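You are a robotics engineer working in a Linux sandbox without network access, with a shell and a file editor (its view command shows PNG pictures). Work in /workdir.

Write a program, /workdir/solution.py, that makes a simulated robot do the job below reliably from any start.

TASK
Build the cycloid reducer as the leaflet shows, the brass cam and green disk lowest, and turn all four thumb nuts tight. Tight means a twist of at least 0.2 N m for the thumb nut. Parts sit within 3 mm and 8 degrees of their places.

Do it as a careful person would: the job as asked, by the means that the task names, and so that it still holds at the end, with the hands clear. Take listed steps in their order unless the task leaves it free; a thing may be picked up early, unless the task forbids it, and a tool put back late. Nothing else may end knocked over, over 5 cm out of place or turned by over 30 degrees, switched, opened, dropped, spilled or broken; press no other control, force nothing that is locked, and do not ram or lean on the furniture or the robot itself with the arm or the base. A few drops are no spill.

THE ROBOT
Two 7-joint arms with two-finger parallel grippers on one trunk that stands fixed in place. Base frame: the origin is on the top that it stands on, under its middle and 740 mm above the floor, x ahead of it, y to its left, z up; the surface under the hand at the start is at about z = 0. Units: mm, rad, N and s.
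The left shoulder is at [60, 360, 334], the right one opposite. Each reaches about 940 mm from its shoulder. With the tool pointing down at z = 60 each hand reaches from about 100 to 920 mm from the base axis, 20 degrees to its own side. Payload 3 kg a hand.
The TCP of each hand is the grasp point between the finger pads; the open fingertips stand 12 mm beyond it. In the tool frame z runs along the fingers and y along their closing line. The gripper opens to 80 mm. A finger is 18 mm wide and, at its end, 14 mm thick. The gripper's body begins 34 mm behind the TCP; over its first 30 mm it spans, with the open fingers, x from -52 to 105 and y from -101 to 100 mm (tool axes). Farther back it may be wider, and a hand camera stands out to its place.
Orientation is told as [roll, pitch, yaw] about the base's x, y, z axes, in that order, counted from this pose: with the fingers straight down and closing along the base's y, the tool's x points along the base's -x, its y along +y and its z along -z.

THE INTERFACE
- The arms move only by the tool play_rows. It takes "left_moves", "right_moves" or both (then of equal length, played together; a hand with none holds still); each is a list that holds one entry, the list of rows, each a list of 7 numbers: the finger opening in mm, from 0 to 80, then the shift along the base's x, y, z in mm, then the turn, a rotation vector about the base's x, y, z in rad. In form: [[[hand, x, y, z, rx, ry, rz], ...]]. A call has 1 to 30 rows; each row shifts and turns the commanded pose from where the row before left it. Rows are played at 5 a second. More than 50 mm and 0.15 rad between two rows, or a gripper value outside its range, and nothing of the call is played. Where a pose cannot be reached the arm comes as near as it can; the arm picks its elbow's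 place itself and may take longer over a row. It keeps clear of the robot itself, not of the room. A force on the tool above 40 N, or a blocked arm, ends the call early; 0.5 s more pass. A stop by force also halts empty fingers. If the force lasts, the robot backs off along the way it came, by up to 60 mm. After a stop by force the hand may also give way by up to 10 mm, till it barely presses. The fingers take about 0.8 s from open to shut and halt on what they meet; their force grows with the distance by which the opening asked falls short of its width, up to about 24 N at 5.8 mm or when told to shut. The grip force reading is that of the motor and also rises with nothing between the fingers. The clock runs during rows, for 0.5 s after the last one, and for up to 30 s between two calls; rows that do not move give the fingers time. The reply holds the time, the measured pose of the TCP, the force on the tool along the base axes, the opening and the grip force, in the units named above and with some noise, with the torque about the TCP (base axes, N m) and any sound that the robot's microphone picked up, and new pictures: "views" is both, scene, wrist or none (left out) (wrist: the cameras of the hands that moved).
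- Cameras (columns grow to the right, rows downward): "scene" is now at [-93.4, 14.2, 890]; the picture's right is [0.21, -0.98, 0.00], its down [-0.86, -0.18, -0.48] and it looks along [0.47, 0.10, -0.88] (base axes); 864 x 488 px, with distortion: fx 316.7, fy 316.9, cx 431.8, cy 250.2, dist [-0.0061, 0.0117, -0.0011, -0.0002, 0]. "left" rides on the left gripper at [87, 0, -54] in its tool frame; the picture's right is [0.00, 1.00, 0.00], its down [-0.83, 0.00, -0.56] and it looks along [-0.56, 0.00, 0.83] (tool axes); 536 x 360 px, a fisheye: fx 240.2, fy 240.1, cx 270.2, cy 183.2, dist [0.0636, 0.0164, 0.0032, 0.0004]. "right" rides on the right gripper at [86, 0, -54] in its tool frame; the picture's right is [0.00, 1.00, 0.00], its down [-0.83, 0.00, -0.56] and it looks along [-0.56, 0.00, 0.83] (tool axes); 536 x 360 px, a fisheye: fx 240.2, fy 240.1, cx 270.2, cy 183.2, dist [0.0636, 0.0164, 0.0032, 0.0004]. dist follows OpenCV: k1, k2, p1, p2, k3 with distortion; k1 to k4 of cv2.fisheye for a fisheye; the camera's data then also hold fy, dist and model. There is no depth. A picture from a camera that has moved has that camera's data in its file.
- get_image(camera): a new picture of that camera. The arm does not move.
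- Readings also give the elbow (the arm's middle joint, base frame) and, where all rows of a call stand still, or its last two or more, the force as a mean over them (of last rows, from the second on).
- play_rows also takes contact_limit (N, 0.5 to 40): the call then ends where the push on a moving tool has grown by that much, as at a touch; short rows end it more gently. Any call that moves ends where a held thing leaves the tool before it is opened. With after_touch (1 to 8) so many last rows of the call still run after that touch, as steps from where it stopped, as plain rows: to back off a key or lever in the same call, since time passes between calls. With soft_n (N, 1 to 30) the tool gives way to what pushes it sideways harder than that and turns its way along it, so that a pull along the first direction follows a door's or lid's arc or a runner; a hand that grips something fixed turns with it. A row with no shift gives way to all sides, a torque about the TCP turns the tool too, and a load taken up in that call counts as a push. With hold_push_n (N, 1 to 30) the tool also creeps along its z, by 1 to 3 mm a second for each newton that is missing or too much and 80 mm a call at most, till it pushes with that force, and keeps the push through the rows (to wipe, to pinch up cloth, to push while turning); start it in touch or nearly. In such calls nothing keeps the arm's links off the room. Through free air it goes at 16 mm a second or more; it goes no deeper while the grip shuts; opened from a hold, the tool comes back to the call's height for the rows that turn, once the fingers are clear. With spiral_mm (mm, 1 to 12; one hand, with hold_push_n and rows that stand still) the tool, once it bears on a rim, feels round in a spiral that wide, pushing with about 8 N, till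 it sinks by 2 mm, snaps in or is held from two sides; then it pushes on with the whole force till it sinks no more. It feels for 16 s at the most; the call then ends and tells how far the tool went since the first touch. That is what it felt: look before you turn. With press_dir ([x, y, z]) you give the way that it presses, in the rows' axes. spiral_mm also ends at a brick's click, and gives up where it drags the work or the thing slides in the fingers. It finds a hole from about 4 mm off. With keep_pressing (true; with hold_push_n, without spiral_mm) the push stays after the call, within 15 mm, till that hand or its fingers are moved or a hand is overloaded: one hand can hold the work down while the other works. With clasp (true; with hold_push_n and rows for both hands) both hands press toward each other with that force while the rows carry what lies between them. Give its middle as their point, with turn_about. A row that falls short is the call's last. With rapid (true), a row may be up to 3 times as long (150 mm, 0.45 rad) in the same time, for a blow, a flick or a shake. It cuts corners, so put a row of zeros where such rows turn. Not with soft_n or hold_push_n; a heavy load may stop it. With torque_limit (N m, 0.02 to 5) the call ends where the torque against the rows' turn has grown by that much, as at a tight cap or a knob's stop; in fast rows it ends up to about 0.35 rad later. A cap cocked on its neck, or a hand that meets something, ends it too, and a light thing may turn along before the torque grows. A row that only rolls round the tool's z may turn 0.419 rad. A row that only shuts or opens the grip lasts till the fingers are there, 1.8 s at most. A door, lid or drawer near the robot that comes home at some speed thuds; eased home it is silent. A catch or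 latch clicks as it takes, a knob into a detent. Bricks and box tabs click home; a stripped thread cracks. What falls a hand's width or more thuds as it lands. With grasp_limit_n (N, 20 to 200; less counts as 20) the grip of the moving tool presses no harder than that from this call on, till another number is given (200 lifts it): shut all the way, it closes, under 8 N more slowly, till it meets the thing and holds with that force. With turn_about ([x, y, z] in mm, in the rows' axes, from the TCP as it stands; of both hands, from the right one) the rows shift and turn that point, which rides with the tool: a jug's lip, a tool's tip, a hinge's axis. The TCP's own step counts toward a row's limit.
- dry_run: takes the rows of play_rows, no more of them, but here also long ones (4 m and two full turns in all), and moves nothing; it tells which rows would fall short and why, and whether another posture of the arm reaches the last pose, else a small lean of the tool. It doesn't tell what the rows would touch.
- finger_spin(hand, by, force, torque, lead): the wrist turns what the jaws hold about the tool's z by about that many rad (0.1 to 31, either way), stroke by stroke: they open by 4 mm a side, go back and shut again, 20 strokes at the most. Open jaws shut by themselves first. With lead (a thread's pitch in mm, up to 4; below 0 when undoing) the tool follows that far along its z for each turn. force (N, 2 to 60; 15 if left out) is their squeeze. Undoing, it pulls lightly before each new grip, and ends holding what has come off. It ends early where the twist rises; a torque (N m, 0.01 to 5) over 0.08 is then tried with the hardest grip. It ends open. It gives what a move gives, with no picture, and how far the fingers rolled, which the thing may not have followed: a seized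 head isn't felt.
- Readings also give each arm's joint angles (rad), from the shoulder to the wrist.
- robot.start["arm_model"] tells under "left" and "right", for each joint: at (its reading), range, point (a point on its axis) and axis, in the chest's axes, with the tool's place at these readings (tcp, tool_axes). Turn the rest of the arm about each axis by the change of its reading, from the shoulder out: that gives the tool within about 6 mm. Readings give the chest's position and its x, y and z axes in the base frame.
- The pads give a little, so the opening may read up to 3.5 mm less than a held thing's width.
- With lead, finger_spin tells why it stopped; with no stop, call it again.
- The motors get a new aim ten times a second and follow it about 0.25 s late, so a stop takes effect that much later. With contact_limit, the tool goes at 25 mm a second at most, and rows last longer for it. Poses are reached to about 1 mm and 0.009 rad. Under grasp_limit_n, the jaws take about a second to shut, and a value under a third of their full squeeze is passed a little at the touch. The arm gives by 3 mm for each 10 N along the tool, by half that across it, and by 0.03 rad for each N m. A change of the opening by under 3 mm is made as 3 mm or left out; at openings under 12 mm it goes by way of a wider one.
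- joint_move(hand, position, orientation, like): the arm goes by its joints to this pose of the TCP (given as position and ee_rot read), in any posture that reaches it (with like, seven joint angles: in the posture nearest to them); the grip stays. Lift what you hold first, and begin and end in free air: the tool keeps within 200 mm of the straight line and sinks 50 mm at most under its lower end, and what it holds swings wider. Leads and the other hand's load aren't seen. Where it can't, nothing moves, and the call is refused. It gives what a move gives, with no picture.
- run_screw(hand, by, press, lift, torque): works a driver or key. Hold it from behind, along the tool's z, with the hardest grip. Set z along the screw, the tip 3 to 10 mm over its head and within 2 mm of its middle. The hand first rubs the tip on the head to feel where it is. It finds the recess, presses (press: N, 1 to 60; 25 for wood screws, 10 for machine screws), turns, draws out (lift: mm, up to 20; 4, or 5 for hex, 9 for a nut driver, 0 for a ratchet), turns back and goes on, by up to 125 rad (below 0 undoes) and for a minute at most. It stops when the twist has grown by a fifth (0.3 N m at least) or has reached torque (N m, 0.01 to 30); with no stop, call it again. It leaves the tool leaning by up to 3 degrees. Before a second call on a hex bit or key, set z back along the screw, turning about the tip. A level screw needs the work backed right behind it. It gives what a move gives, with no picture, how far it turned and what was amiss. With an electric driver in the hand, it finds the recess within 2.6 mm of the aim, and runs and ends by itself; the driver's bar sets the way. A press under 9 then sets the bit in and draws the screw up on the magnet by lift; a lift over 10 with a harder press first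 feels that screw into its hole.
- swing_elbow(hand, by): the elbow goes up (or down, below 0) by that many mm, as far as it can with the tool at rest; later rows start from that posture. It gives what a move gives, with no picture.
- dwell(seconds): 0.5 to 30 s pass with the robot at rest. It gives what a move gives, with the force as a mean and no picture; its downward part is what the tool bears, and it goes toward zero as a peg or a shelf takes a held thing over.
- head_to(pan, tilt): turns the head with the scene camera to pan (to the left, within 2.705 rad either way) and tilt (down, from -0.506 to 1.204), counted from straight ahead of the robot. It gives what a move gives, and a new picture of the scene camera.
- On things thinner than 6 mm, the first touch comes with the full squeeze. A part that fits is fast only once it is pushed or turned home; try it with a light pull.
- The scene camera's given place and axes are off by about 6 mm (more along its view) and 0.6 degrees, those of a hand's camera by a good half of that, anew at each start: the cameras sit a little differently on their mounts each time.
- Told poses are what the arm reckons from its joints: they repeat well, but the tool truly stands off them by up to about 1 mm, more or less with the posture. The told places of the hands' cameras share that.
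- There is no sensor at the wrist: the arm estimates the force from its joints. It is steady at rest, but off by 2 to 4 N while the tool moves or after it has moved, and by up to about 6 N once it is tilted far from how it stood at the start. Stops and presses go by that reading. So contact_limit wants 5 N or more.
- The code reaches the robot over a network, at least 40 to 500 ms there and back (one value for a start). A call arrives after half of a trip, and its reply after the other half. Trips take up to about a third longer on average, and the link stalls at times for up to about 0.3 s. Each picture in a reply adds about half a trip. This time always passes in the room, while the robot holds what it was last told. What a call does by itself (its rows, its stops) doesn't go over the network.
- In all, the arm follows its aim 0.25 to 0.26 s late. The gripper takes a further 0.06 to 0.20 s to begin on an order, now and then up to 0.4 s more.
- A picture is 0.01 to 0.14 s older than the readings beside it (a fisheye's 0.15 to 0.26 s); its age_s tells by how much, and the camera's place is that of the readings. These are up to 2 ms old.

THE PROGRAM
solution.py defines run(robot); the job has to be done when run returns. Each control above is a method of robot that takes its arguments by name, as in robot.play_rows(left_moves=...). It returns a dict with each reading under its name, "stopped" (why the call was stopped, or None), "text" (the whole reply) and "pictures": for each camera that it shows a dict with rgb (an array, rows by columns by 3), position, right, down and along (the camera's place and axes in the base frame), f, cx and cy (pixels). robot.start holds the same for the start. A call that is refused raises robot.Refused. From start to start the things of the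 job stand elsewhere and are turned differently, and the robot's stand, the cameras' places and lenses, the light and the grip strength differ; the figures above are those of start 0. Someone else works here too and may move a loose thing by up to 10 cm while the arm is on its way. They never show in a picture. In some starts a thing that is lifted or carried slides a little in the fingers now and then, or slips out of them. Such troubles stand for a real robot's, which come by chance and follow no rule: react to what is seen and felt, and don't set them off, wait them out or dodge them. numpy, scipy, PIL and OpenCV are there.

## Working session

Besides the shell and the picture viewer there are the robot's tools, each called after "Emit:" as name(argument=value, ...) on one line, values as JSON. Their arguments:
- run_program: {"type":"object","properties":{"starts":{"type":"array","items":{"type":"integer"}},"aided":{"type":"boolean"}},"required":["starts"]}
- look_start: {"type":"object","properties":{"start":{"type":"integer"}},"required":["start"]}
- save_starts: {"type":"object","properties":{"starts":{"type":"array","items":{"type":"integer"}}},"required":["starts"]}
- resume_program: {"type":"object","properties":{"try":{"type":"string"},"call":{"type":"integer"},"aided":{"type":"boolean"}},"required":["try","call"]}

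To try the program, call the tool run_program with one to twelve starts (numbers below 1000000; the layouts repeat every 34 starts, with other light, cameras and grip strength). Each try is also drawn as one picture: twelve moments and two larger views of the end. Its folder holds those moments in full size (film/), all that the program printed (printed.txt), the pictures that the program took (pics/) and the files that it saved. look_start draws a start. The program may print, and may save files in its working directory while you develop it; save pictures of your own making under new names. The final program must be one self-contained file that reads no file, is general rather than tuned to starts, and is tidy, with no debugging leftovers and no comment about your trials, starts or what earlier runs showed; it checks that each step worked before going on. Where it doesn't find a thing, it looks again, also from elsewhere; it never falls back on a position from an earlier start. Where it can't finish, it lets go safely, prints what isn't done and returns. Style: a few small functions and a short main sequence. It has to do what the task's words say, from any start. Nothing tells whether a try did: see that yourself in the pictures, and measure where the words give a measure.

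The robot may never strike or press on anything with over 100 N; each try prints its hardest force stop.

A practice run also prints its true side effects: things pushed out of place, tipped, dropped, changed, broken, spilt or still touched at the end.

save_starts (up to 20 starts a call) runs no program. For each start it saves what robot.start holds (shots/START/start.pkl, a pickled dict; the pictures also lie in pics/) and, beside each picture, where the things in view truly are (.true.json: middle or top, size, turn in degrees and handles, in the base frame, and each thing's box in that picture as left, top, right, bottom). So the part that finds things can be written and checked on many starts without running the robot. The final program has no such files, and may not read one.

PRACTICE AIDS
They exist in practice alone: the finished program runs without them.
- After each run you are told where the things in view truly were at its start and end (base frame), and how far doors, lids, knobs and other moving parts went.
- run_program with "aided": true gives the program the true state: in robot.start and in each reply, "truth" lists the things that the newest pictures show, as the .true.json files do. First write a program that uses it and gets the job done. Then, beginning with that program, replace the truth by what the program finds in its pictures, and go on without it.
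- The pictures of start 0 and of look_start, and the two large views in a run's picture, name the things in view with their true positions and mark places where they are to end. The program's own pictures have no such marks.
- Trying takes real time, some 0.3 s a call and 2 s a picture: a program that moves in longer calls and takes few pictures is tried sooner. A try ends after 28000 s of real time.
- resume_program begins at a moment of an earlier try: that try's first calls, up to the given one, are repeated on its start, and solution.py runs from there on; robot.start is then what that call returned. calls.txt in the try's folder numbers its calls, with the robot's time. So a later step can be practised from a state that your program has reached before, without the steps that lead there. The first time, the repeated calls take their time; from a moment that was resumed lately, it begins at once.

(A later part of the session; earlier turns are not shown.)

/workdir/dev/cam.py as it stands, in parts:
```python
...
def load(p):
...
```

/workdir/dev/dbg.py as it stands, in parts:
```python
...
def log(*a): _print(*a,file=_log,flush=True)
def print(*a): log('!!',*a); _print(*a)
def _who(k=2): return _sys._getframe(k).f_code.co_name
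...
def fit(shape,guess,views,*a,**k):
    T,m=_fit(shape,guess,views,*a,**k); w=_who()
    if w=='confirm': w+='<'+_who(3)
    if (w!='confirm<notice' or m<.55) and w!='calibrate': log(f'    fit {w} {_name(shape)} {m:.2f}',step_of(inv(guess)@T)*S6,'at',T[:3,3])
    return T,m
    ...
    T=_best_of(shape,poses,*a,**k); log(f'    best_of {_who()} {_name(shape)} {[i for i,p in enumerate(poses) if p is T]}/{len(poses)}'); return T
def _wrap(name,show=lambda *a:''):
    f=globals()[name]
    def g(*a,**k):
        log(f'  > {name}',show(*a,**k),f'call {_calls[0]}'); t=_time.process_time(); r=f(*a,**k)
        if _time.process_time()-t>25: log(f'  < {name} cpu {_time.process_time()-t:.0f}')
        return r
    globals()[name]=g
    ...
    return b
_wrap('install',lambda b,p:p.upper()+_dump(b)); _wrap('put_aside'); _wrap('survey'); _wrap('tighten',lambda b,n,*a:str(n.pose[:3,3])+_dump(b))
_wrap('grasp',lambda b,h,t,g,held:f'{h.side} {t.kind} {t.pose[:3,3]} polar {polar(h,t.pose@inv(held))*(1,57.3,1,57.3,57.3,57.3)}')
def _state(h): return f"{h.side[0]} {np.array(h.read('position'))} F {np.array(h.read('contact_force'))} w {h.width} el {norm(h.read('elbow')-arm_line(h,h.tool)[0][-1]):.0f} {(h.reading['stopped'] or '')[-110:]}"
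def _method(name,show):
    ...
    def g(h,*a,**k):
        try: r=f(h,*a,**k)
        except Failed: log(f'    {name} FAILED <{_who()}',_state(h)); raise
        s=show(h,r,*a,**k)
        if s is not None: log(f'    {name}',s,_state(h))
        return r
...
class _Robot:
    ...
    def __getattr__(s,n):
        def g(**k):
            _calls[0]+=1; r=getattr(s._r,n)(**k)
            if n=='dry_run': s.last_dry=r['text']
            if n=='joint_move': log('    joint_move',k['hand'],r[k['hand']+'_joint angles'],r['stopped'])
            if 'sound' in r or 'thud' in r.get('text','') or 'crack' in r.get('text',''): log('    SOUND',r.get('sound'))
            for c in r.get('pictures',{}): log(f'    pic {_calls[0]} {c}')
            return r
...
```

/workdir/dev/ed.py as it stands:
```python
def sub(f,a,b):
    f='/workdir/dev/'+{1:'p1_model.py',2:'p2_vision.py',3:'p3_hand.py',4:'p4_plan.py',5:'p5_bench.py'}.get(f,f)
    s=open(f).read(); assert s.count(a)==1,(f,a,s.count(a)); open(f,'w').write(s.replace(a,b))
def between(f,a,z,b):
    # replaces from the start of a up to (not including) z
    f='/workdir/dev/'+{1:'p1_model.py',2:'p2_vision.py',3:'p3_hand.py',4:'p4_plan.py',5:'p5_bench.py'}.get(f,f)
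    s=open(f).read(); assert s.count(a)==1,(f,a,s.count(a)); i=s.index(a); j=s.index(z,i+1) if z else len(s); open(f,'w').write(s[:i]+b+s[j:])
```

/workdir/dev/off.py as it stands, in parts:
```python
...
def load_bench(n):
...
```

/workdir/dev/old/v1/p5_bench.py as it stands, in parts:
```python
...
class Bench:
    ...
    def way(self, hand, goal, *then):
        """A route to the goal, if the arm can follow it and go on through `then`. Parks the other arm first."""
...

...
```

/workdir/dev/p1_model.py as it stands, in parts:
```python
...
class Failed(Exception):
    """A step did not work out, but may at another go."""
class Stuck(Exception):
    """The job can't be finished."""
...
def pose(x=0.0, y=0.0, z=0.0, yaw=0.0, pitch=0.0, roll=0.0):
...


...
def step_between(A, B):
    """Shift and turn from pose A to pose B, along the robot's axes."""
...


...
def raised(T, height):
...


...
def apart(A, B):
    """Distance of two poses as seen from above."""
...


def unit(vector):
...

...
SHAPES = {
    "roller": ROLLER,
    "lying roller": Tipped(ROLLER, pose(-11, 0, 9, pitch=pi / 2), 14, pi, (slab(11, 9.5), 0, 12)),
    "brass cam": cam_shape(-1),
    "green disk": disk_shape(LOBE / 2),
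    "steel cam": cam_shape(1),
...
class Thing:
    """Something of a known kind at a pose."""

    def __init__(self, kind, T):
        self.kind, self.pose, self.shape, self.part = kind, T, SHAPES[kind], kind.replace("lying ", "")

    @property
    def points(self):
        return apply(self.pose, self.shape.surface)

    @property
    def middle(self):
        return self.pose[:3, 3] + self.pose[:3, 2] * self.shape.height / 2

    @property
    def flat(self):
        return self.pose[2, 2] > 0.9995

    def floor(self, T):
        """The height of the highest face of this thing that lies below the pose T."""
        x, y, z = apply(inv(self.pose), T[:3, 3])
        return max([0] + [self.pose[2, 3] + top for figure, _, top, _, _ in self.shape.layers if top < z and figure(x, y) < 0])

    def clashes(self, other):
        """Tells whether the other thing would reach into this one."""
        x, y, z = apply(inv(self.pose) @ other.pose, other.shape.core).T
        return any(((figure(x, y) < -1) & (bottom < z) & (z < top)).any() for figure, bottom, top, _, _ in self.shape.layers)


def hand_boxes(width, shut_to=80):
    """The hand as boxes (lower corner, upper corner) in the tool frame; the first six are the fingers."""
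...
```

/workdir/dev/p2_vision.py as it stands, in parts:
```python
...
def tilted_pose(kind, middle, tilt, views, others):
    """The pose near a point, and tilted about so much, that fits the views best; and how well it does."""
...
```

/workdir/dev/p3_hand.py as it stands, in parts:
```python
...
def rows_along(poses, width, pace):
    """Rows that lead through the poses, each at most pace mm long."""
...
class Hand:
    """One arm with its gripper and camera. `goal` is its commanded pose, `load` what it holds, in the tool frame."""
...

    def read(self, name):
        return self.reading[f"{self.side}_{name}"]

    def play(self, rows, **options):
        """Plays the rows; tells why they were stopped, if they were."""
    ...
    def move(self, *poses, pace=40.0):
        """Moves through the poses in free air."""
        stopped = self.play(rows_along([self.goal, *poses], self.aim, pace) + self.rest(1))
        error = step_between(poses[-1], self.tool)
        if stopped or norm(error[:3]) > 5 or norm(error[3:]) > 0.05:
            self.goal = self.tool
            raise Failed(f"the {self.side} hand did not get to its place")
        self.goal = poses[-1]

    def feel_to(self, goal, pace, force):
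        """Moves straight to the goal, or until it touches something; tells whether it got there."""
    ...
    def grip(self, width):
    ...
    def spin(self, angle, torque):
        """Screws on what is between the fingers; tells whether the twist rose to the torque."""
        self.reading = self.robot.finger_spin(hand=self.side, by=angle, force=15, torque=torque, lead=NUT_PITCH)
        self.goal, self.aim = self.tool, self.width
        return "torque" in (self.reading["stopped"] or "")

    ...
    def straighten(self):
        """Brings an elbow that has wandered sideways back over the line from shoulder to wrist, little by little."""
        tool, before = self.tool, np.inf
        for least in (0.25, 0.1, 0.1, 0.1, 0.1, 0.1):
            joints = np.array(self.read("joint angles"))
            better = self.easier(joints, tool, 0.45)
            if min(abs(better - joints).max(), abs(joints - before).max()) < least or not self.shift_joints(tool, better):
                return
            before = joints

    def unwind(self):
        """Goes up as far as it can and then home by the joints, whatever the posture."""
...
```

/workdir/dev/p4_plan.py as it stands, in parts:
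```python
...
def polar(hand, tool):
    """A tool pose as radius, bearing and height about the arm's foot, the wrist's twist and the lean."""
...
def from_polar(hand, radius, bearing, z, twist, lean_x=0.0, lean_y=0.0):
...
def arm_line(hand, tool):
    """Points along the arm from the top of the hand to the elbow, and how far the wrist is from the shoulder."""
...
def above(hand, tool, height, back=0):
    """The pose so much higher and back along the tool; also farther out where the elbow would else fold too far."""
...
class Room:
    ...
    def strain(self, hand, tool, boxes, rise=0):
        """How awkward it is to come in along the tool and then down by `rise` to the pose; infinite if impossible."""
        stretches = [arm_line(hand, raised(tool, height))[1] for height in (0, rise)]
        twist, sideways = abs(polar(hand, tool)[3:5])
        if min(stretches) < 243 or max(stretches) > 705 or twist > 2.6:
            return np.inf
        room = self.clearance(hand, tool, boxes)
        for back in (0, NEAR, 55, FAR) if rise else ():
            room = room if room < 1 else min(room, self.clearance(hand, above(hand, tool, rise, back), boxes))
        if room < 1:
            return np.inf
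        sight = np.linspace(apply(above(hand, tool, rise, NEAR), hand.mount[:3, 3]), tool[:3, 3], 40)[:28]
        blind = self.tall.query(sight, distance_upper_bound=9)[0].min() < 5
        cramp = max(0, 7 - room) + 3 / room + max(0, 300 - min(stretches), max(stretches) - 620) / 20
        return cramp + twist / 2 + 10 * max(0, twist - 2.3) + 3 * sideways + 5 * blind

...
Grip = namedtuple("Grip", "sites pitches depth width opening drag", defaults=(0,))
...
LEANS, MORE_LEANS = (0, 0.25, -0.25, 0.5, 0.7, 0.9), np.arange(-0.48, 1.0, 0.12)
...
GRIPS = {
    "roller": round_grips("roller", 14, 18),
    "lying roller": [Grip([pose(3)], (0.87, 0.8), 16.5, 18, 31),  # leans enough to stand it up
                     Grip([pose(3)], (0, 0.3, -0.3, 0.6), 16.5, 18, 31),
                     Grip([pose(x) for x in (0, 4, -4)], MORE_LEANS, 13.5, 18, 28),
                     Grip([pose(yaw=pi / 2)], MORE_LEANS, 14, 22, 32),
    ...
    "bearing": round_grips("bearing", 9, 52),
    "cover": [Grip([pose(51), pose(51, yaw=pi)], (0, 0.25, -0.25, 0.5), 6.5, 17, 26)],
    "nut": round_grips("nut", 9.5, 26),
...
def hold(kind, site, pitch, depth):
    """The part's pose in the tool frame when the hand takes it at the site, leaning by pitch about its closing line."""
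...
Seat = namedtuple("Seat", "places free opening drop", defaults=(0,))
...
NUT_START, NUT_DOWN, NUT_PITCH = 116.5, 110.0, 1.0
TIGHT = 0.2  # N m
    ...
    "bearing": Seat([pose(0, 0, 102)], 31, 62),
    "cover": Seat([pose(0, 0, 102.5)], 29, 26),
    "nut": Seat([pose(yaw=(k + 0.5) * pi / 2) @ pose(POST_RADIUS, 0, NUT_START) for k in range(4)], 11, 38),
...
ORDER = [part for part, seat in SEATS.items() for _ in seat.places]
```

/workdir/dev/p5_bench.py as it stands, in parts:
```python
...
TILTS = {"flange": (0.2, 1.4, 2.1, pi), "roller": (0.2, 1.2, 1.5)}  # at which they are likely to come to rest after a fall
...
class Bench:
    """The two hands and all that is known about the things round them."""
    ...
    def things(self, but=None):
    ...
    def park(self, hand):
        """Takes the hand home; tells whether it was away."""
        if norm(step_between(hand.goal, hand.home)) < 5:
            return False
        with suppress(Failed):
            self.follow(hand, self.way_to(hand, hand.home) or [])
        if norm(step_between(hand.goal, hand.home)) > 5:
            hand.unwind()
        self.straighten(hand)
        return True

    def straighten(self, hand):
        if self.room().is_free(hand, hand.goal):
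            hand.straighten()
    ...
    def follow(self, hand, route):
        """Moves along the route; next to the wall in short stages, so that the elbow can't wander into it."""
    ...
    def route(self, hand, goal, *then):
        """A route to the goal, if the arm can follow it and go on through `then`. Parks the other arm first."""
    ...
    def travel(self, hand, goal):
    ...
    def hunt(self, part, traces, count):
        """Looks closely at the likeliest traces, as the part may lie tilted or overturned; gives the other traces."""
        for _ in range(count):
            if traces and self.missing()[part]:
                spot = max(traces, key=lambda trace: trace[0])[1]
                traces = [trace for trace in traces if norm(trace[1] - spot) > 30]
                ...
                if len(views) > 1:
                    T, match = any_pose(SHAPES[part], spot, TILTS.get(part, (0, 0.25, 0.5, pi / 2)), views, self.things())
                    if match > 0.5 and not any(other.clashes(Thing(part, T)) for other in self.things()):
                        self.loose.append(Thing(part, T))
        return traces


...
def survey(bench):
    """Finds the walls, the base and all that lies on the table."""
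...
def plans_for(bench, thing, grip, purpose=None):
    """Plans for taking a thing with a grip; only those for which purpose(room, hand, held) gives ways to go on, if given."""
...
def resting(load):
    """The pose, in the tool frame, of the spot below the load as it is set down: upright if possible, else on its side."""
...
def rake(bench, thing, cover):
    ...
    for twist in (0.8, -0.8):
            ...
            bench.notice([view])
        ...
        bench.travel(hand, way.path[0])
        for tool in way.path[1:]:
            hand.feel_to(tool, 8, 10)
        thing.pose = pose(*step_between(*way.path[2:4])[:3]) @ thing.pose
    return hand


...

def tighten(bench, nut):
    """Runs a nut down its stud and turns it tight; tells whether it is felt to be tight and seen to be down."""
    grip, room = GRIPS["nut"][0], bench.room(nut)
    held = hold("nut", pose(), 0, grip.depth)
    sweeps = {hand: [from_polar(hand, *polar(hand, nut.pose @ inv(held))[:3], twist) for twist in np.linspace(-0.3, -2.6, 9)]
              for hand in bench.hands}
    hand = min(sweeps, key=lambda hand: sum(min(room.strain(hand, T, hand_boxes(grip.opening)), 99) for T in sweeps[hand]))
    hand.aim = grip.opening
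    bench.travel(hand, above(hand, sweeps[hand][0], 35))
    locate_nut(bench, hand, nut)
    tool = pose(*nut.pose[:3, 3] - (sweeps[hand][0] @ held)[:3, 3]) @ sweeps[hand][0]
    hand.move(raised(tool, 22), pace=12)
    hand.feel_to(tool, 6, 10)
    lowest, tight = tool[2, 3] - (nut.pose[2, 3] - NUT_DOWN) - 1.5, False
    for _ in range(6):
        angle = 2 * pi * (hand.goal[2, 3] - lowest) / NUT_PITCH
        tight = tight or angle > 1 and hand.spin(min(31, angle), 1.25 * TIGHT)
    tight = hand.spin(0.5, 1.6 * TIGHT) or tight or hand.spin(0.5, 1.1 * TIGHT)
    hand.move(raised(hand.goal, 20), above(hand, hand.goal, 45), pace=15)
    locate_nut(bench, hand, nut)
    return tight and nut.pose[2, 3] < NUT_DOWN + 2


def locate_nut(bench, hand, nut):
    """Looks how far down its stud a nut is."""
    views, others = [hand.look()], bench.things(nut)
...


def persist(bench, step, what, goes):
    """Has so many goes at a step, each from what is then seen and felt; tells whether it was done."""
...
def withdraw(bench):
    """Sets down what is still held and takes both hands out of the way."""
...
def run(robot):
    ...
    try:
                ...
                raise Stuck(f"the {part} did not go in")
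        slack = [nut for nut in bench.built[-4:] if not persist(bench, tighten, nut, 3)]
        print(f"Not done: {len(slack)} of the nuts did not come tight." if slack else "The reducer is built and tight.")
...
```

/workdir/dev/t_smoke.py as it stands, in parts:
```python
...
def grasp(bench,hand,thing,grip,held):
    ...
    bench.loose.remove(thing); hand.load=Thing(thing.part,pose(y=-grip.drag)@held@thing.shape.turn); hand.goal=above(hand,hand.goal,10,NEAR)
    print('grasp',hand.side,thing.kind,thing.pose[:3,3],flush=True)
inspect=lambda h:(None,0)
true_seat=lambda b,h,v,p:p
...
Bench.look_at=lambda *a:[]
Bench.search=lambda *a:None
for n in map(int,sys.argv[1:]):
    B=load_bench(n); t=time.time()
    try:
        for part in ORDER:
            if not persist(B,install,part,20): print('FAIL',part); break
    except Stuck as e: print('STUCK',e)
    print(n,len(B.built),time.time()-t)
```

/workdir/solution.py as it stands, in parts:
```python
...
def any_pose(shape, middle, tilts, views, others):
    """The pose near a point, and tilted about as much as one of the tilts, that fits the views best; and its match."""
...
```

View /workdir/pics/a.png

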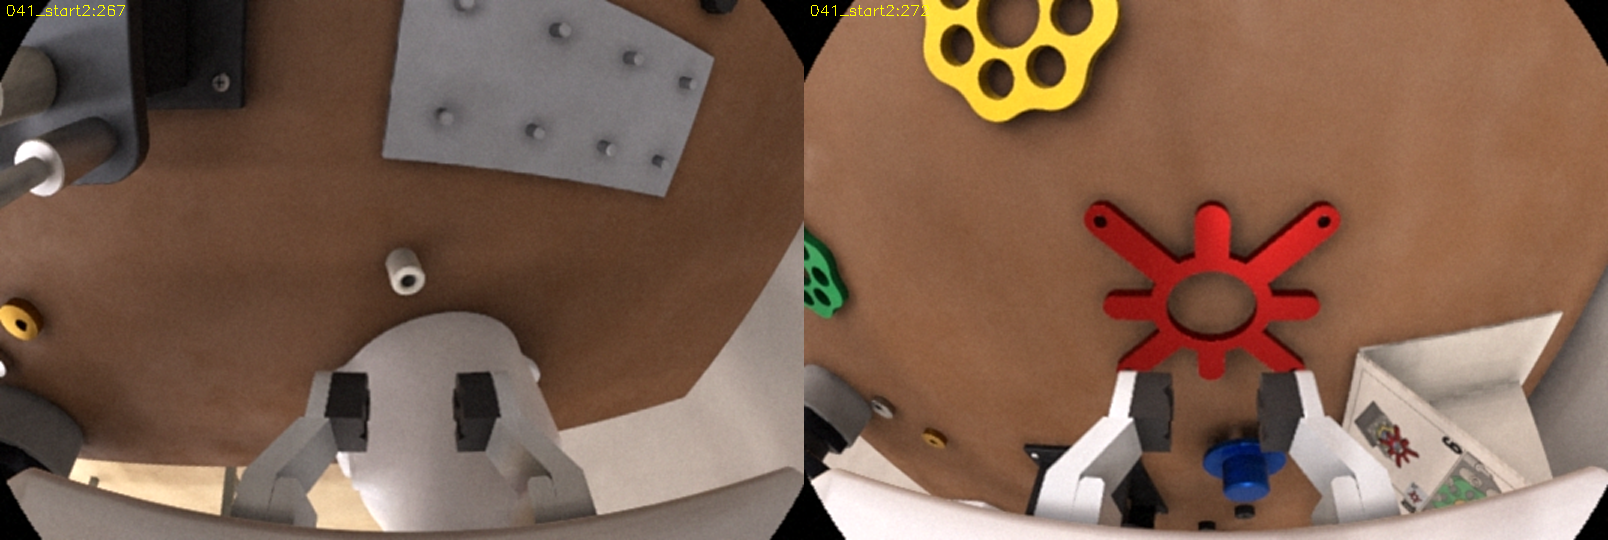

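```bash
cd /workdir/dev; sed -n 20,32p x8.py; python3 - <<'E'
from ed import *
sub(5,'''                    T, match = any_pose(SHAPES[part], spot, TILTS.get(part, (0, 0.25, 0.5, pi / 2)), views, self.things())
''','''                    T, match = max((tilted_pose(part, spot, tilt, views, self.things())
                                    for tilt in TILTS.get(part, (0.1, 0.5, 1.0, 1.5))), key=lambda found: found[1])
''')
sub(4,'''[Grip([pose(51), pose(51, yaw=pi)], (0, 0.25, -0.25, 0.5), 6.5, 17, 26)]''','''[Grip([pose(53), pose(53, yaw=pi)], (0, 0.25, -0.25, 0.5), 6, 17, 24)]''')
sub(4,'''Seat([pose(0, 0, 102.5)], 29, 26)''','''Seat([pose(0, 0, 102.5)], 29, 24)''')
sub(5,'''        for tool in way.path[1:]:
            hand.feel_to(tool, 8, 10)
        thing.pose = pose(*step_between(*way.path[2:4])[:3]) @ thing.pose
''','''        if all(hand.feel_to(tool, 8, 20) or hand.feel_to(tool, 8, 20) for tool in way.path[1:4]):
            thing.pose = pose(*step_between(*way.path[2:4])[:3]) @ thing.pose
        hand.move(raised(hand.goal, 30), pose(*step_between(*way.path[3::2])[:3]) @ hand.goal, pace=10)
''')
# wrist bend
sub(3,'''        stretches = [arm_line(hand, raised(tool, height))[1] for height in (0, rise)]
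        twist, sideways = abs(polar(hand, tool)[3:5])
        if min(stretches) < 243 or max(stretches) > 705 or twist > 2.6:
''','''        arms, stretches = zip(*(arm_line(hand, raised(tool, height)) for height in (0, rise)))
        twist, sideways = abs(polar(hand, tool)[3:5])
        bend = (unit(arms[0][1] - arms[0][-1]) - tool[:3, 2])[:2] @ unit(tool[:2, 3] - hand.shoulder)  # of the wrist
        if min(stretches) < 243 or max(stretches) > 705 or twist > 2.6 or bend < 0.05:
''')
sub(3,'''        return cramp + twist / 2 + 10 * max(0, twist - 2.3) + 3 * sideways + 5 * blind''',
'''        return cramp + twist / 2 + 10 * max(0, twist - 2.3, 0.3 - bend) + 3 * sideways + 5 * blind''')
sub(3,'''        tool, before = self.tool, np.inf
        for least''','''        if self.askew > 150:
            with suppress(self.robot.Refused):
                self.reading = self.robot.swing_elbow(hand=self.side, by=200)
        tool, before = self.tool, np.inf
        for least''')
sub(3,'''    def read(self, name):''','''    @property
    def askew(self):
        """How far the elbow is from its place over the line from shoulder to wrist."""
        return norm(self.read("elbow") - arm_line(self, self.tool)[0][-1])

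    def read(self, name):''')
sub(5,'''        if norm(step_between(hand.goal, hand.home)) > 5:
            hand.unwind()
        self.straighten(hand)
        return True
''','''        self.straighten(hand)
        if norm(step_between(hand.goal, hand.home)) > 5 or hand.askew > 100:
            hand.unwind()
        return True
''')
between(5,"def tighten(","def locate_nut(",'''def tighten(bench, nut):
    """Runs a nut some way down its stud; tells whether it is then felt to be tight and seen to be down."""
    opening, room = GRIPS["nut"][0].opening, bench.room(nut)
    held = hold("nut", pose(), 0, 8)
    strokes = {hand: [from_polar(hand, *polar(hand, nut.pose @ inv(held))[:3], twist) for twist in np.linspace(-0.3, -2.6, 9)]
               for hand in bench.hands}
    hand = min(strokes, key=lambda hand: sum(min(room.strain(hand, T, hand_boxes(opening)), 99) for T in strokes[hand]))
    hand.aim = opening
    bench.travel(hand, above(hand, strokes[hand][0], 35))
    bench.straighten(hand)
    locate_nut(bench, hand, nut)
    tool = pose(*nut.pose[:3, 3] - (strokes[hand][0] @ held)[:3, 3]) @ strokes[hand][0]
    hand.move(raised(tool, 22), pace=12)
    hand.feel_to(tool, 6, 10)
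    angle = 2 * pi * (nut.pose[2, 3] - NUT_DOWN + 1.5) / NUT_PITCH
    tight = hand.spin(np.clip(angle, 6, 18), 1.25 * TIGHT)
    if tight:
        hand.spin(0.5, 1.6 * TIGHT)
    hand.grip(opening)
    hand.move(raised(hand.goal, 20), above(hand, hand.goal, 45), pace=15)
    locate_nut(bench, hand, nut)
    return tight and nut.pose[2, 3] < NUT_DOWN + 2


''')
sub(5,"persist(bench, tighten, nut, 3)","persist(bench, tighten, nut, 8)")
sub(3,"by=angle, force=15","by=float(angle), force=15")
sub(3,'''        self.goal, self.aim = self.tool, self.width
''','''        self.goal = self.tool
''')
E
grep -n "spin\|rolled" /workdir/runs/041_start{7,13,20,12,16,17}/log.txt | sed 's/  */ /g;s/np.float64//;s/.*start//' | awk '{$1=$1};1' | cut -c1-150 | grep -v "(0.5" | awk '{print}' | head -80
```

```text
    t=h.reading['t']; way=route(h,h.goal,T,pts); ds=[]
    for i in range(0,len(way),6):
        r=h.move(*way[i:i+6],pace=49); ds.append(dev(h))
    e=step_between(T,h.tool)
    print(h.side[0],polar(h,T),'dev',ds,np.array(h.read('joint angles')),round(norm(e[:3]),1),r or '')
    if abs(dev(h))>25:
        t=h.reading['t']; h.reading=h.robot.swing_elbow(hand=h.side,by=200)
        print('     swing',dev(h),round(h.reading['t']-t,1),step_between(T,h.tool)*S6,h.reading['stopped'],h.reading['text'].split('t:')[0][:150])
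def vp(h,target,distance,twist,lean):
    turned=from_polar(h,0,np.arctan2(*(target[:2]-h.shoulder)[::-1]),0,twist,0,lean); turned[:3,3]=0
    return pose(*(target - apply(turned @ h.mount, np.array([0, 0, distance])))) @ turned
def park(h,pts): go(h,pose(480,h.shoulder[1],430)@DOWN,pts)
def run(robot):
7/log.txt:521: spin (31, 0.25) rolled 18.5 twist -3.10 l [ 253.4 -206.3 127.8] F [-0.7 -0.7 -0.4] w 38.8 el 173
7/log.txt:522: spin ((30.159289474461996), 0.25) rolled 15.708 twist -3.11 l [ 253.3 -206.7 125. ] F [-1.7 1.3 -0.4] w 38.8 el 178
7/log.txt:523: spin ((12.566370614359172), 0.25) rolled 3.648 twist 0.31 l [ 253.2 -206.9 123.9] F [-2. -0.4 -1.6] w 38.8 el 64 the twist at the wrist
7/log.txt:535: spin (31, 0.25) rolled 17.802 twist -2.40 r [366.8 -92.9 125.9] F [-1.7 -1.1 0.4] w 39.2 el 2
7/log.txt:536: spin ((18.221237390820924), 0.25) rolled 15.708 twist -2.40 r [366.9 -92.7 123.4] F [-1.2 -0.3 -0.8] w 39.2 el 3
7/log.txt:537: spin ((2.5132741228719593), 0.25) rolled 2.513 twist -1.77 r [367.1 -92.7 123.2] F [-1. -0.7 -1.1] w 39.0 el 4
7/log.txt:538: spin ((1.2566370614360245), 0.25) rolled 1.257 twist -1.99 r [366.8 -92.6 122.9] F [-0.2 -0.8 -0.9] w 39.0 el 4
7/log.txt:549: spin (31, 0.25) rolled 18.5 twist -3.11 l [ 367.3 -206.6 128. ] F [-1.1 0.2 1. ] w 38.8 el 158
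7/log.txt:550: spin (31, 0.25) rolled 15.708 twist -3.12 l [ 367.3 -206. 125.8] F [-1.6 0.6 -1.6] w 38.8 el 159
7/log.txt:551: spin ((17.592918860102824), 0.25) rolled 4.102 twist -0.17 l [ 366.9 -207.1 125.1] F [-0.6 0.8 -1.3] w 38.8 el 68 the twist at the wris
7/log.txt:561: spin (31, 0.25) rolled 18.675 twist 3.00 l [253.1 -92.7 128.2] F [-0.3 1.4 -0.6] w 38.8 el 162
7/log.txt:562: spin (31, 0.25) rolled 15.708 twist 2.99 l [253.2 -92.2 127.4] F [ 0. 2. 0.2] w 38.8 el 177
7/log.txt:563: spin ((27.646015351590215), 0.25) rolled 4.102 twist -0.18 l [253.2 -92.2 126.9] F [-1.5 0.7 -0.8] w 38.8 el 61 the twist at the wrist 
13/log.txt:610: spin (31, 0.25) rolled 17.802 twist -2.39 r [367.2 -93.1 126.3] F [-0.4 -1.4 1.1] w 38.9 el 2
13/log.txt:611: spin ((20.734511513692617), 0.25) rolled 15.708 twist -2.41 r [367.5 -93. 123.7] F [-1.3 -0.1 0.6] w 38.9 el 3
13/log.txt:612: spin ((4.398229715025728), 0.25) rolled 4.398 twist -0.52 r [367.2 -92.8 123.5] F [-2. -0.3 0.5] w 38.9 el 3
13/log.txt:613: spin ((3.141592653589793), 0.25) rolled 0.035 twist -0.55 r [367.3 -92.7 123.4] F [ 0.9 -3.4 -1.3] w 38.9 el 3 the twist at the wrist 
13/log.txt:623: spin (31, 0.25) rolled 18.5 twist -3.10 l [ 367. -206.8 129.2] F [ 0.1 -1. 1. ] w 38.9 el 157
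13/log.txt:624: spin (31, 0.25) rolled 15.708 twist -3.11 l [ 367.2 -206.4 126.8] F [-1.7 -0.3 1.1] w 39.9 el 158
13/log.txt:625: spin ((23.87610416728241), 0.25) rolled 3.229 twist -0.46 l [ 366.9 -206.9 126.4] F [ 0.3 -0.7 1.9] w 38.9 el 76 the twist at the wris
13/log.txt:635: spin (31, 0.25) rolled 17.977 twist -2.58 l [253.4 -92.7 128.8] F [-1.8 -1.1 0.7] w 39.3 el 90
13/log.txt:636: spin (31, 0.25) rolled 16.406 twist 2.99 l [253.4 -92. 127.8] F [-0.8 -0.9 0.1] w 39.9 el 166
13/log.txt:637: spin ((30.159289474461996), 0.25) rolled 4.311 twist -1.44 l [252.9 -92.8 129.3] F [-1. -0.9 0.7] w 39.3 el 90 the twist at the wrist 
13/log.txt:648: spin (31, 0.25) rolled 18.5 twist -3.11 l [ 253.2 -206.4 127.3] F [-2.3 -1.4 0.7] w 39.9 el 157
13/log.txt:649: spin ((27.017696820872203), 0.25) rolled 15.708 twist -3.12 l [ 253.1 -206.5 125.2] F [-0.5 -0.4 0.6] w 38.9 el 176
13/log.txt:650: spin ((13.823007675795107), 0.25) rolled 3.229 twist -0.49 l [ 252.3 -207.3 124.2] F [-2. -1.2 1.5] w 38.9 el 87 the twist at the wris
20/log.txt:594: spin (31, 0.25) rolled 17.802 twist -2.40 r [367. -92.3 127.9] F [ 0.2 0.5 0.2] w 38.7 el 0
20/log.txt:595: spin ((30.787608005180097), 0.25) rolled 15.708 twist -2.41 r [367.1 -92.4 125.3] F [ 0.5 0. 1.8] w 38.7 el 2
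20/log.txt:596: spin ((14.45132620651312), 0.25) rolled 4.102 twist 0.35 r [367.2 -93.2 125.3] F [ 2.3 0.4 0.9] w 38.8 el 3 the twist at the wrist ros
20/log.txt:605: spin (31, 0.25) rolled 18.5 twist -3.10 l [ 366.8 -206.8 128.4] F [-0.1 -0.1 1.2] w 39.3 el 156
20/log.txt:606: spin (31, 0.25) rolled 15.708 twist -3.11 l [ 366.9 -207. 127.5] F [-0.5 0.5 0.1] w 39.3 el 160
20/log.txt:607: spin ((28.274333882308138), 0.25) rolled 3.648 twist 0.16 l [ 367. -207.5 126.9] F [ 1.5 0. 1.1] w 39.8 el 59 the twist at the wrist r
20/log.txt:617: spin (31, 0.25) rolled 18.675 twist 3.00 l [253.5 -92.4 129.1] F [ 1.4 -0.5 0.2] w 39.0 el 158
20/log.txt:618: spin (31, 0.25) rolled 15.708 twist 3.00 l [253.1 -92.9 126.7] F [ 1.1 0. 0.9] w 38.7 el 183
20/log.txt:619: spin ((23.247785636564576), 0.25) rolled 3.211 twist -0.45 l [253.1 -92.9 125.5] F [ 0.5 -0.6 1.5] w 38.7 el 70 the twist at the wrist
20/log.txt:629: spin (31, 0.25) rolled 18.5 twist -3.09 l [ 252.6 -207.6 128.8] F [ 0.6 -1.4 1.5] w 38.7 el 162
20/log.txt:630: spin (31, 0.25) rolled 15.708 twist -3.10 l [ 252.9 -207.3 125.9] F [ 1.2 0. 0.3] w 38.7 el 177
20/log.txt:631: spin ((18.221237390820836), 0.25) rolled 4.102 twist -0.25 l [ 253.2 -206.8 125.4] F [ 0.9 0.5 1. ] w 38.7 el 80 the twist at the wris
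12/log.txt:597: spin (31, 0.25) rolled 17.802 twist -2.40 l [ 367.1 92.9 127.2] F [-0.7 1.4 -1.7] w 39.2 el 1
12/log.txt:598: spin ((26.38937829015437), 0.25) rolled 15.708 twist -2.41 l [ 366.3 93.2 124.9] F [-1.6 1. -1.6] w 39.1 el 2
12/log.txt:599: spin ((11.938052083641338), 0.25) rolled 4.538 twist 0.38 l [ 367.1 92.4 124.5] F [-1.5 0.5 -1.8] w 38.8 el 2 the twist at the wrist r
12/log.txt:609: spin (31, 0.25) rolled 18.326 twist -2.92 r [ 367.5 207. 127.7] F [-3. 0.9 0. ] w 39.8 el 20
12/log.txt:610: spin ((29.530970943744073), 0.25) rolled 15.708 twist -2.93 r [ 367.4 206.8 126.5] F [-0.9 0.9 0.3] w 38.8 el 16
12/log.txt:611: spin ((21.991148575128552), 0.25) rolled 3.648 twist 0.33 r [ 367.5 206. 126.1] F [-2.5 2.1 0.6] w 38.8 el 73 the twist at the wrist r
12/log.txt:620: spin (31, 0.25) rolled 17.977 twist -2.57 r [ 253. 92.8 126.7] F [-3.5 2.8 0.4] w 38.8 el 12
12/log.txt:621: spin ((23.247785636564398), 0.25) rolled 15.533 twist -2.40 r [ 253.4 92.7 123.7] F [-2.5 1.6 0.1] w 38.8 el 19
12/log.txt:622: spin ((4.398229715025639), 0.25) rolled 4.398 twist -0.52 r [ 253.4 93.3 123.2] F [-3.2 0.7 -0.3] w 38.8 el 42
12/log.txt:623: spin ((1.2566370614358457), 0.25) rolled 0.017 twist -0.62 r [ 253.2 91.7 123.2] F [-3.1 1.2 -0.8] w 38.8 el 40 the twist at the wrist
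12/log.txt:632: spin (31, 0.25) rolled 18.326 twist -2.92 r [ 253.7 206.2 128.1] F [-3.8 1.5 -1.5] w 38.6 el 18
12/log.txt:633: spin (31, 0.25) rolled 15.708 twist -2.93 r [ 253.8 206.5 125.8] F [-2.7 1.8 -0.3] w 38.8 el 15
12/log.txt:634: spin ((17.592918860102824), 0.25) rolled 3.648 twist 0.50 r [ 253.4 206.5 125. ] F [-2.3 1.3 -1.3] w 38.8 el 76 the twist at the wrist
16/log.txt:553: spin (31, 0.25) rolled 17.802 twist -2.41 l [ 252.7 7.2 127.4] F [ 0. 1.6 3. ] w 39.3 el 1
16/log.txt:554: spin ((27.646015351590126), 0.25) rolled 15.708 twist -2.42 l [ 252.8 7.3 126.2] F [ 1.4 -0.4 2.6] w 39.8 el 0
16/log.txt:555: spin ((20.106192982974605), 0.25) rolled 4.102 twist 0.37 l [ 252.9 6.9 125.7] F [ 0.6 1.4 1.5] w 38.7 el 0 the twist at the wrist ros
16/log.txt:565: spin (31, 0.25) rolled 17.802 twist -2.40 r [ 366.8 7.4 127.1] F [-0.6 0.2 -1.3] w 39.0 el 11
16/log.txt:566: spin ((25.761059759436357), 0.25) rolled 15.708 twist -2.41 r [ 367.1 7.1 125.3] F [ 1. -0.5 -0.7] w 39.8 el 12
16/log.txt:567: spin ((14.45132620651312), 0.25) rolled 4.084 twist 0.58 r [ 366.9 7.2 123.4] F [ 1.9 0.9 -0.4] w 38.7 el 41 the twist at the wrist ro
16/log.txt:577: spin (31, 0.25) rolled 18.5 twist -3.10 l [ 366.6 -107.2 126.7] F [ 0.2 1.3 1.4] w 38.7 el 155
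16/log.txt:578: spin ((23.247785636564576), 0.25) rolled 15.708 twist -3.11 l [ 366.7 -107.3 124.2] F [ 0.5 1.1 -0.9] w 38.7 el 166
16/log.txt:579: spin ((7.539822368615611), 0.25) rolled 3.63 twist 0.48 l [ 367.1 -107.5 124. ] F [ 0.9 1.3 1.9] w 38.7 el 50 the twist at the wrist r
16/log.txt:589: spin (31, 0.25) rolled 18.675 twist 3.00 l [ 252.7 -107.1 127.7] F [ 0.5 2.2 2.5] w 40.3 el 162
16/log.txt:590: spin ((29.530970943744073), 0.25) rolled 15.708 twist 2.99 l [ 252.8 -107.3 126.1] F [ 1.5 2.8 0.3] w 39.8 el 184
16/log.txt:591: spin ((19.477874452256682), 0.25) rolled 3.63 twist 0.20 l [ 252.9 -107.2 124.3] F [ 0.5 -0.3 3. ] w 38.7 el 58 the twist at the wrist
17/log.txt:504: spin (31, 0.25) rolled 17.802 twist -2.40 l [ 367.3 93.4 127.4] F [ 0. 0.7 1.8] w 39.2 el 0
17/log.txt:505: spin ((27.646015351590304), 0.25) rolled 15.708 twist -2.42 l [ 367.5 93.3 124.5] F [-0.4 0.4 0.1] w 39.5 el 2
17/log.txt:506: spin ((9.424777960769468), 0.25) rolled 4.102 twist 0.11 l [ 367.4 93.1 124.2] F [-0.6 0.9 0.1] w 39.9 el 2 the twist at the wrist ros
17/log.txt:517: spin (31, 0.25) rolled 18.326 twist -2.93 r [ 253. 207.3 128.7] F [-1.6 1.1 1.2] w 39.2 el 18
17/log.txt:518: spin (31, 0.25) rolled 15.708 twist -2.94 r [ 253.1 207.4 126.7] F [-0.9 0.3 1.6] w 39.2 el 21
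17/log.txt:519: spin ((23.247785636564576), 0.25) rolled 3.648 twist 0.25 r [ 253. 207.1 125.6] F [-0.1 1.1 1.4] w 39.9 el 62 the twist at the wrist r
17/log.txt:528: spin (31, 0.25) rolled 18.326 twist -2.93 r [ 367. 207.4 129. ] F [-1.9 0.6 0.6] w 38.8 el 20
17/log.txt:529: spin (31, 0.25) rolled 15.708 twist -2.94 r [ 367.1 207.3 126.8] F [ 0. 1.4 1.9] w 38.8 el 24
17/log.txt:530: spin ((23.8761041672825), 0.25) rolled 3.648 twist 0.35 r [ 367.4 207.1 126.1] F [-0.3 1. -0.5] w 38.8 el 68 the twist at the wrist ro
17/log.txt:539: spin (31, 0.25) rolled 17.977 twist -2.58 r [ 253.1 93.3 127.1] F [-1.3 1. 1.3] w 39.9 el 12
17/log.txt:540: spin ((25.761059759436357), 0.25) rolled 15.533 twist -2.41 r [ 252.9 93.4 124.2] F [-0.8 1.4 1.6] w 38.8 el 18
17/log.txt:541: spin ((7.539822368615611), 0.25) rolled 4.538 twist 0.31 r [ 252.8 93.7 123.8] F [-0.5 1. 1. ] w 38.8 el 54 the twist at the wrist rosTraceback (most recent call last):
  File "<stdin>", line 16, in <module>
  File "/workdir/dev/ed.py", line 3, in sub
    s=open(f).read(); assert s.count(a)==1,(f,a,s.count(a)); open(f,'w').write(s.replace(a,b))
                             ^^^^^^^^^^^^^
AssertionError: ('/workdir/dev/p3_hand.py', '        stretches = [arm_line(hand, raised(tool, height))[1] for height in (0, rise)]\n        twist, sideways = abs(polar(hand, tool)[3:5])\n        if min(stretches) < 243 or max(stretches) > 705 or twist > 2.6:\n', 0)
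```

```bash
cd /workdir/dev; grep -ln "def strain" p[0-9]_*.py; python3 - <<'E'
from ed import *
sub(4,'''        stretches = [arm_line(hand, raised(tool, height))[1] for height in (0, rise)]
        twist, sideways = abs(polar(hand, tool)[3:5])
        if min(stretches) < 243 or max(stretches) > 705 or twist > 2.6:
''','''        arms, stretches = zip(*(arm_line(hand, raised(tool, height)) for height in (0, rise)))
        twist, sideways = abs(polar(hand, tool)[3:5])
        bend = (unit(arms[0][1] - arms[0][-1]) - tool[:3, 2])[:2] @ unit(tool[:2, 3] - hand.shoulder)  # of the wrist
        if min(stretches) < 243 or max(stretches) > 705 or twist > 2.6 or bend < 0.05:
''')
sub(4,'''        return cramp + twist / 2 + 10 * max(0, twist - 2.3) + 3 * sideways + 5 * blind''',
'''        return cramp + twist / 2 + 10 * max(0, twist - 2.3, 0.3 - bend) + 3 * sideways + 5 * blind''')
sub(3,'''        tool, before = self.tool, np.inf
        for least''','''        if self.askew > 150:
            with suppress(self.robot.Refused):
                self.reading = self.robot.swing_elbow(hand=self.side, by=200)
        tool, before = self.tool, np.inf
        for least''')
sub(3,'''    def read(self, name):''','''    @property
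    def askew(self):
        """How far the elbow is from its place over the line from shoulder to wrist."""
        return norm(self.read("elbow") - arm_line(self, self.tool)[0][-1])

    def read(self, name):''')
sub(5,'''        if norm(step_between(hand.goal, hand.home)) > 5:
            hand.unwind()
        self.straighten(hand)
        return True
''','''        self.straighten(hand)
        if norm(step_between(hand.goal, hand.home)) > 5 or hand.askew > 100:
            hand.unwind()
        return True
''')
between(5,"def tighten(","def locate_nut(",'''def tighten(bench, nut):
    """Runs a nut some way down its stud; tells whether it is then felt to be tight and seen to be down."""
    opening, room = GRIPS["nut"][0].opening, bench.room(nut)
    held = hold("nut", pose(), 0, 8)
    strokes = {hand: [from_polar(hand, *polar(hand, nut.pose @ inv(held))[:3], twist) for twist in np.linspace(-0.3, -2.6, 9)]
               for hand in bench.hands}
    hand = min(strokes, key=lambda hand: sum(min(room.strain(hand, T, hand_boxes(opening)), 99) for T in strokes[hand]))
    hand.aim = opening
    bench.travel(hand, above(hand, strokes[hand][0], 35))
    bench.straighten(hand)
    locate_nut(bench, hand, nut)
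    tool = pose(*nut.pose[:3, 3] - (strokes[hand][0] @ held)[:3, 3]) @ strokes[hand][0]
    hand.move(raised(tool, 22), pace=12)
    hand.feel_to(tool, 6, 10)
    angle = 2 * pi * (nut.pose[2, 3] - NUT_DOWN + 1.5) / NUT_PITCH
    tight = hand.spin(np.clip(angle, 6, 18), 1.25 * TIGHT)
    if tight:
        hand.spin(0.5, 1.6 * TIGHT)
    hand.grip(opening)
    hand.move(raised(hand.goal, 20), above(hand, hand.goal, 45), pace=15)
    locate_nut(bench, hand, nut)
    return tight and nut.pose[2, 3] < NUT_DOWN + 2


''')
sub(5,"persist(bench, tighten, nut, 3)","persist(bench, tighten, nut, 8)")
sub(3,"by=angle, force=15","by=float(angle), force=15")
sub(3,'''        self.goal, self.aim = self.tool, self.width
''','''        self.goal = self.tool
''')
E
grep -h "spin (0.5" /workdir/runs/04{0,1}_start*/log.txt | sed 's/  */ /g' | awk '{print $5, ($0 ~ /rose/ ? "rose":"-")}' | sort | uniq -c; grep -h -A12 "swing" /workdir/runs/031*/printed.txt | grep swing | head -8
```

```text
p4_plan.py
      2 0.0 -
      9 0.017 rose
      1 0.035 rose
      1 0.209 rose
     44 0.506 -
     swing -247 1.2 [-0.1 -0.2 -0.7  0.   0.   0. ] None 
     swing -65 1.9 [-0.1   0.3  -0.3   0.19  0.17 -0.13] None 
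     swing -49 1.5 [-0.2  -0.2  -0.5  -0.18  0.04 -0.08] None 
     swing -45 1.1 [ 0.59  0.08 -1.51  0.12  0.07  0.15] None 
     swing -32 1.6 [-0.06  0.16 -1.51 -0.04  0.04 -0.05] None 
     swing 247 1.1 [ 0.3   0.1  -0.1  -0.   -0.    0.06] None 
     swing 67 1.8 [ 0.2   0.3  -0.1   0.14 -0.11  0.02] None 
     swing 49 1.6 [ 0.2   0.2  -0.3  -0.   -0.   -0.06] None 
```

```bash
cd /workdir/dev; python3 - <<'E'
from ed import *
sub(5,'''    tight = hand.spin(np.clip(angle, 6, 18), 1.25 * TIGHT)
''','''    tight = hand.spin(np.clip(angle, 6, 18), 1.25 * TIGHT) or hand.spin(0.5, 1.1 * TIGHT)
''')
sub('dbg.py','''            _calls[0]+=1; r=getattr(s._r,n)(**k)
''','''            _calls[0]+=1
            try: r=getattr(s._r,n)(**k)
            except s.Refused as e: log('    REFUSED',n,str(e)[:150]); raise
            if n=='swing_elbow': log('    swing',k['hand'],r[k['hand']+'_joint angles'],r['stopped'])
''')
sub('dbg.py','''log(f'    {name} FAILED <{_who()}',_state(h))''','''log(f'    {name} FAILED <{_who()}',_state(h),h.read('joint angles'))''')
sub('dbg.py','''and w!='calibrate':''','''and w not in ('calibrate','<genexpr>'):''')
sub('dbg.py','''def _wrap(name''','''_tilted=tilted_pose
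def tilted_pose(kind,*a):
    T,m=_tilted(kind,*a); log(f'    tilted {kind} {m:.2f}',Thing(kind,T).middle,f'tilt {np.arccos(T[2,2]):.2f} call {_calls[0]}'); return T,m
def _wrap(name''')
sub('dbg.py','''_wrap('put_aside');''','''_wrap('put_aside',lambda b,h:f'tilt {np.arccos((inv(resting(h.load))@h.load.pose)[2,2]):.2f}');''')
sub('dbg.py','''{t.kind} {t.pose[:3,3]} polar''','''{t.kind} {t.pose[:3,3]} tilt {np.arccos(min(1,t.pose[2,2])):.2f} grip {[i for i,x in enumerate(GRIPS[t.kind]) if x is g]} polar''')
sub('t_smoke.py','''Bench.search=lambda *a:None''','''Bench.search=lambda *a:None
Hand.askew=0
_pa=put_aside
def put_aside(b,h):
    k=h.load.kind; n=len(b.loose); _pa(b,h)
    if len(b.loose)==n: b.loose.append(Thing(k,pose(*h.goal[:2,3]))); print('  (not upright)')
    print('  aside',k)''')
sub('t_smoke.py',"""    print('grasp',hand.side,thing.kind,thing.pose[:3,3],flush=True)
""","")
sub('t_smoke.py',"print(n,len(B.built),time.time()-t)","print(n,len(B.built),round(time.time()-t),flush=True)")
E
cat > drop.py <<'E'


# ---- development only: lets parts fall on purpose, to practise finding them again
_CHANCE={'roller':.35,'brass cam':.3,'steel cam':.3,'green disk':.45,'yellow disk':.45,'flange':1,'bearing':.6,'cover':.6,'nut':.4}
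def main(robot):
    rng=np.random.default_rng(int(abs(sum(robot.start['left_position'])+3*sum(robot.start['right_position']))*10)+SEED)
    corner=any(norm(np.subtract(t['centre'][:2],(169,-318)))<4 for t in robot.start['truth']) if 'truth' in robot.start else False
    pending=[None]; follow=Bench.follow
    def dropping(b,hand,route):
        if not (hand.load and hand.load.part==pending[0] and _who(3)=='insert'): return follow(b,hand,route)
        pending[0]=None; k=int(rng.integers(1,max(2,len(route)))); follow(b,hand,route[:max(0,k-2)])
        rows=rows_along([hand.goal,*route[max(0,k-2):k]],0,49)+rows_along(route[k-1:k+2],hand.width+10,49)[:3]+[[hand.width+10,0,0,0,0,0,0]]*3
        hand.load=None; hand.play(rows); hand.grip(0); hand.goal=hand.tool; log('    DROP',hand.goal[:3,3],'base',b.base[:3,3]); raise Failed('dropped on purpose')
    Bench.follow=dropping
    bench=Bench(robot)
    try:
        survey(bench)
        for part in ['roller']*8 if corner else ['roller']*2+ORDER[8:-2]:
            pending[0]=part if not corner and rng.random()<_CHANCE[part] else None
            if not persist(bench,install,part,20): raise Stuck(f'the {part} did not go in')
        print('tight',[persist(bench,tighten,nut,8) for nut in bench.built[-1:] if nut.kind=='nut'])
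    except Stuck as e: print('STUCK',e)
    finally: withdraw(bench)
SEED=0
E
python3 -c "
import pickle;s=pickle.load(open('/workdir/shots/2/start.pkl','rb'));print(s.keys())"; head -c 600 /workdir/shots/2/pics/000_scene.true.json
(python3 t_smoke.py 1 2 3 4 5 6 7 8 9 10 11 12 13 14 15 16 17 > /tmp/sa.txt 2>&1 &); (python3 t_smoke.py 18 19 20 21 22 23 24 25 26 27 28 29 30 31 32 33 > /tmp/sb.txt 2>&1 &) ; sleep 560; cat /tmp/sa.txt /tmp/sb.txt | tr '\n' ';'
```

```text
dict_keys(['stopped', 'text', 't', 'left_position', 'left_ee_rot', 'left_contact_force', 'left_moment', 'left_gripper_width', 'left_finger_force', 'left_joint angles', 'left_elbow', 'right_position', 'right_ee_rot', 'right_contact_force', 'right_moment', 'right_gripper_width', 'right_finger_force', 'right_joint angles', 'right_elbow', 'chest position', 'chest axes', 'head pan, tilt', 'pictures', 'arm_model'])
{"time_s": 0.0, "things": [{"name": "ring roller", "centre": [206.0, -112.0, 11.0], "size": [18.0, 18.0, 22.0], "yaw": -51.0, "tilt": 0, "foot_top_z": [0.0, 22.0], "box": [419, 254, 428, 264]}, {"name": "ring roller", "centre": [515.0, -252.0, 11.0], "size": [18.0, 18.0, 22.0], "yaw": 6.0, "tilt": 0, "foot_top_z": [0.0, 22.0], "box": [433, 129, 439, 139]}, {"name": "ring roller", "centre": [398.0, -613.0, 11.0], "size": [18.0, 18.0, 22.0], "yaw": 72.0, "tilt": 0, "foot_top_z": [0.0, 22.0], "box": [580, 125, 589, 136]}, {"name": "ring roller", "centre": [198.0, -550.0, 11.0], "size": [18.0, 18.  aside green disk;  aside yellow disk;1 19 83;  aside green disk;  aside steel cam;2 19 77;  aside yellow disk;3 19 100;  aside roller;  aside green disk;  aside yellow disk;Trying again: the bearing cannot be reached from here.;STUCK the bearing cannot be reached;18 13 325;  aside yellow disk;19 19 90;  (not upright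);  aside roller;  aside green disk;20 19 69;
```

```bash
cd /workdir/dev; cat > t_l18.py <<'E'
from off import *
B=load_bench(18); th=[t for t in B.loose if t.kind=='bearing'][0]; print(B.base[:3,3],th.pose[:3,3],norm(th.pose[:2,3]-(60,-360)))
for t in B.loose+B.fixed:
    if apart(t.pose,th.pose)<220: print(t.kind,t.pose[:3,3])
B.loose=[t for t in B.loose if t.kind in('bearing','cover','nut')]
for name,g in (('wall',Grip([pose(23,yaw=pi/2),pose(23,yaw=-pi/2)],MORE_LEANS,9,5.4,14)),):
    t=time.time(); P=plans_for(B,th,g); print(name,len(P),time.time()-t)
    for p in P[:8]:
        w=p.picks[0]; print(round(p.cost,1),w.hand.side,len(p.picks),w.path[-1][:3,3],polar(w.hand,w.path[-1]))
E
python3 t_l18.py
```

```text
[ 260.26 -199.3    -0.35] [ 174.17 -297.84   -0.05] 129.9918430673246
green disk [  82.23 -146.     -0.01]
bearing [ 174.17 -297.84   -0.05]
steel cam [ 391.27 -303.2    -0.01]
roller [ 319.27 -412.13   -0.  ]
roller [ 152.48 -508.27   -0.01]
roller [ 302.45 -315.43   -0.  ]
roller [ 141.43 -231.87   -0.  ]
arm [  60. -360.    0.]
base [ 260.26 -199.3    -0.35]
rack [ 229.81 -449.03    0.04]
wall 0 7.03394889831543
```

```bash
sleep 575; cat /tmp/sa.txt /tmp/sb.txt | tr '\n' ';' | sed 's/  aside //g'
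```

```text
green disk;yellow disk;1 19 83;green disk;steel cam;2 19 77;yellow disk;3 19 100;roller;green disk;yellow disk;Trying again: the bearing cannot be reached from here.;STUCK the bearing cannot be reached;18 13 325;yellow disk;19 19 90;  (not upright);roller;green disk;20 19 69;yellow disk;21 19 100;22 19 93;yellow disk;23 19 103;yellow disk;24 19 86;  (not upright);roller;brass cam;yellow disk;25 19 107;26 19 84;27 19 93;
```

```bash
ps aux | grep t_smoke | head; cat /tmp/sa.txt; ls /workdir/dev/bench | tr '\n' ' '; free -m
```

```text
agent    12114  0.0  0.0   4320  2644 ?        S    13:11   0:00 grep t_smoke
  aside green disk
  aside yellow disk
1 19 83
  aside green disk
  aside steel cam
2 19 77
  aside yellow disk
3 19 100
bench1.pkl bench10.pkl bench11.pkl bench12.pkl bench13.pkl bench14.pkl bench15.pkl bench16.pkl bench17.pkl bench18.pkl bench19.pkl bench2.pkl bench20.pkl bench21.pkl bench22.pkl bench23.pkl bench24.pkl bench25.pkl bench26.pkl bench27.pkl bench28.pkl bench29.pkl bench3.pkl bench30.pkl bench31.pkl bench32.pkl bench33.pkl bench4.pkl bench5.pkl bench6.pkl bench7.pkl bench8.pkl bench9.pkl                total        used        free      shared  buff/cache   available
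Mem:            3984         500        3385          13         338        3484
Swap:              0           0           0
```

```bash
kill -INT 11941; sleep 2; tail -30 /tmp/sa.txt; kill 11941 2>/dev/null; cd /workdir/dev; cat > /tmp/ft.py <<'E'
import faulthandler,sys; faulthandler.dump_traceback_later(100,exit=True); sys.argv=['x','4']; exec(open('/workdir/dev/t_smoke.py').read())
E
python3 /tmp/ft.py 2>&1 | tail -20
```

```text
  aside green disk
  aside yellow disk
1 19 83
  aside green disk
  aside steel cam
2 19 77
  aside yellow disk
3 19 100
Timeout (0:01:40)!
Thread 0x00007fcea5b2c780 (most recent call first):
  File "<string>", line 851 in clearance
  File "<string>", line 863 in strain
  File "<string>", line 1201 in ways_to
  File "<string>", line 1222 in plans_for
  File "<string>", line 1300 in take
  File "<string>", line 1320 in fetch
  File "<string>", line 1482 in install
  File "<string>", line 1527 in persist
  File "<string>", line 30 in <module>
  File "/tmp/ft.py", line 1 in <module>
```

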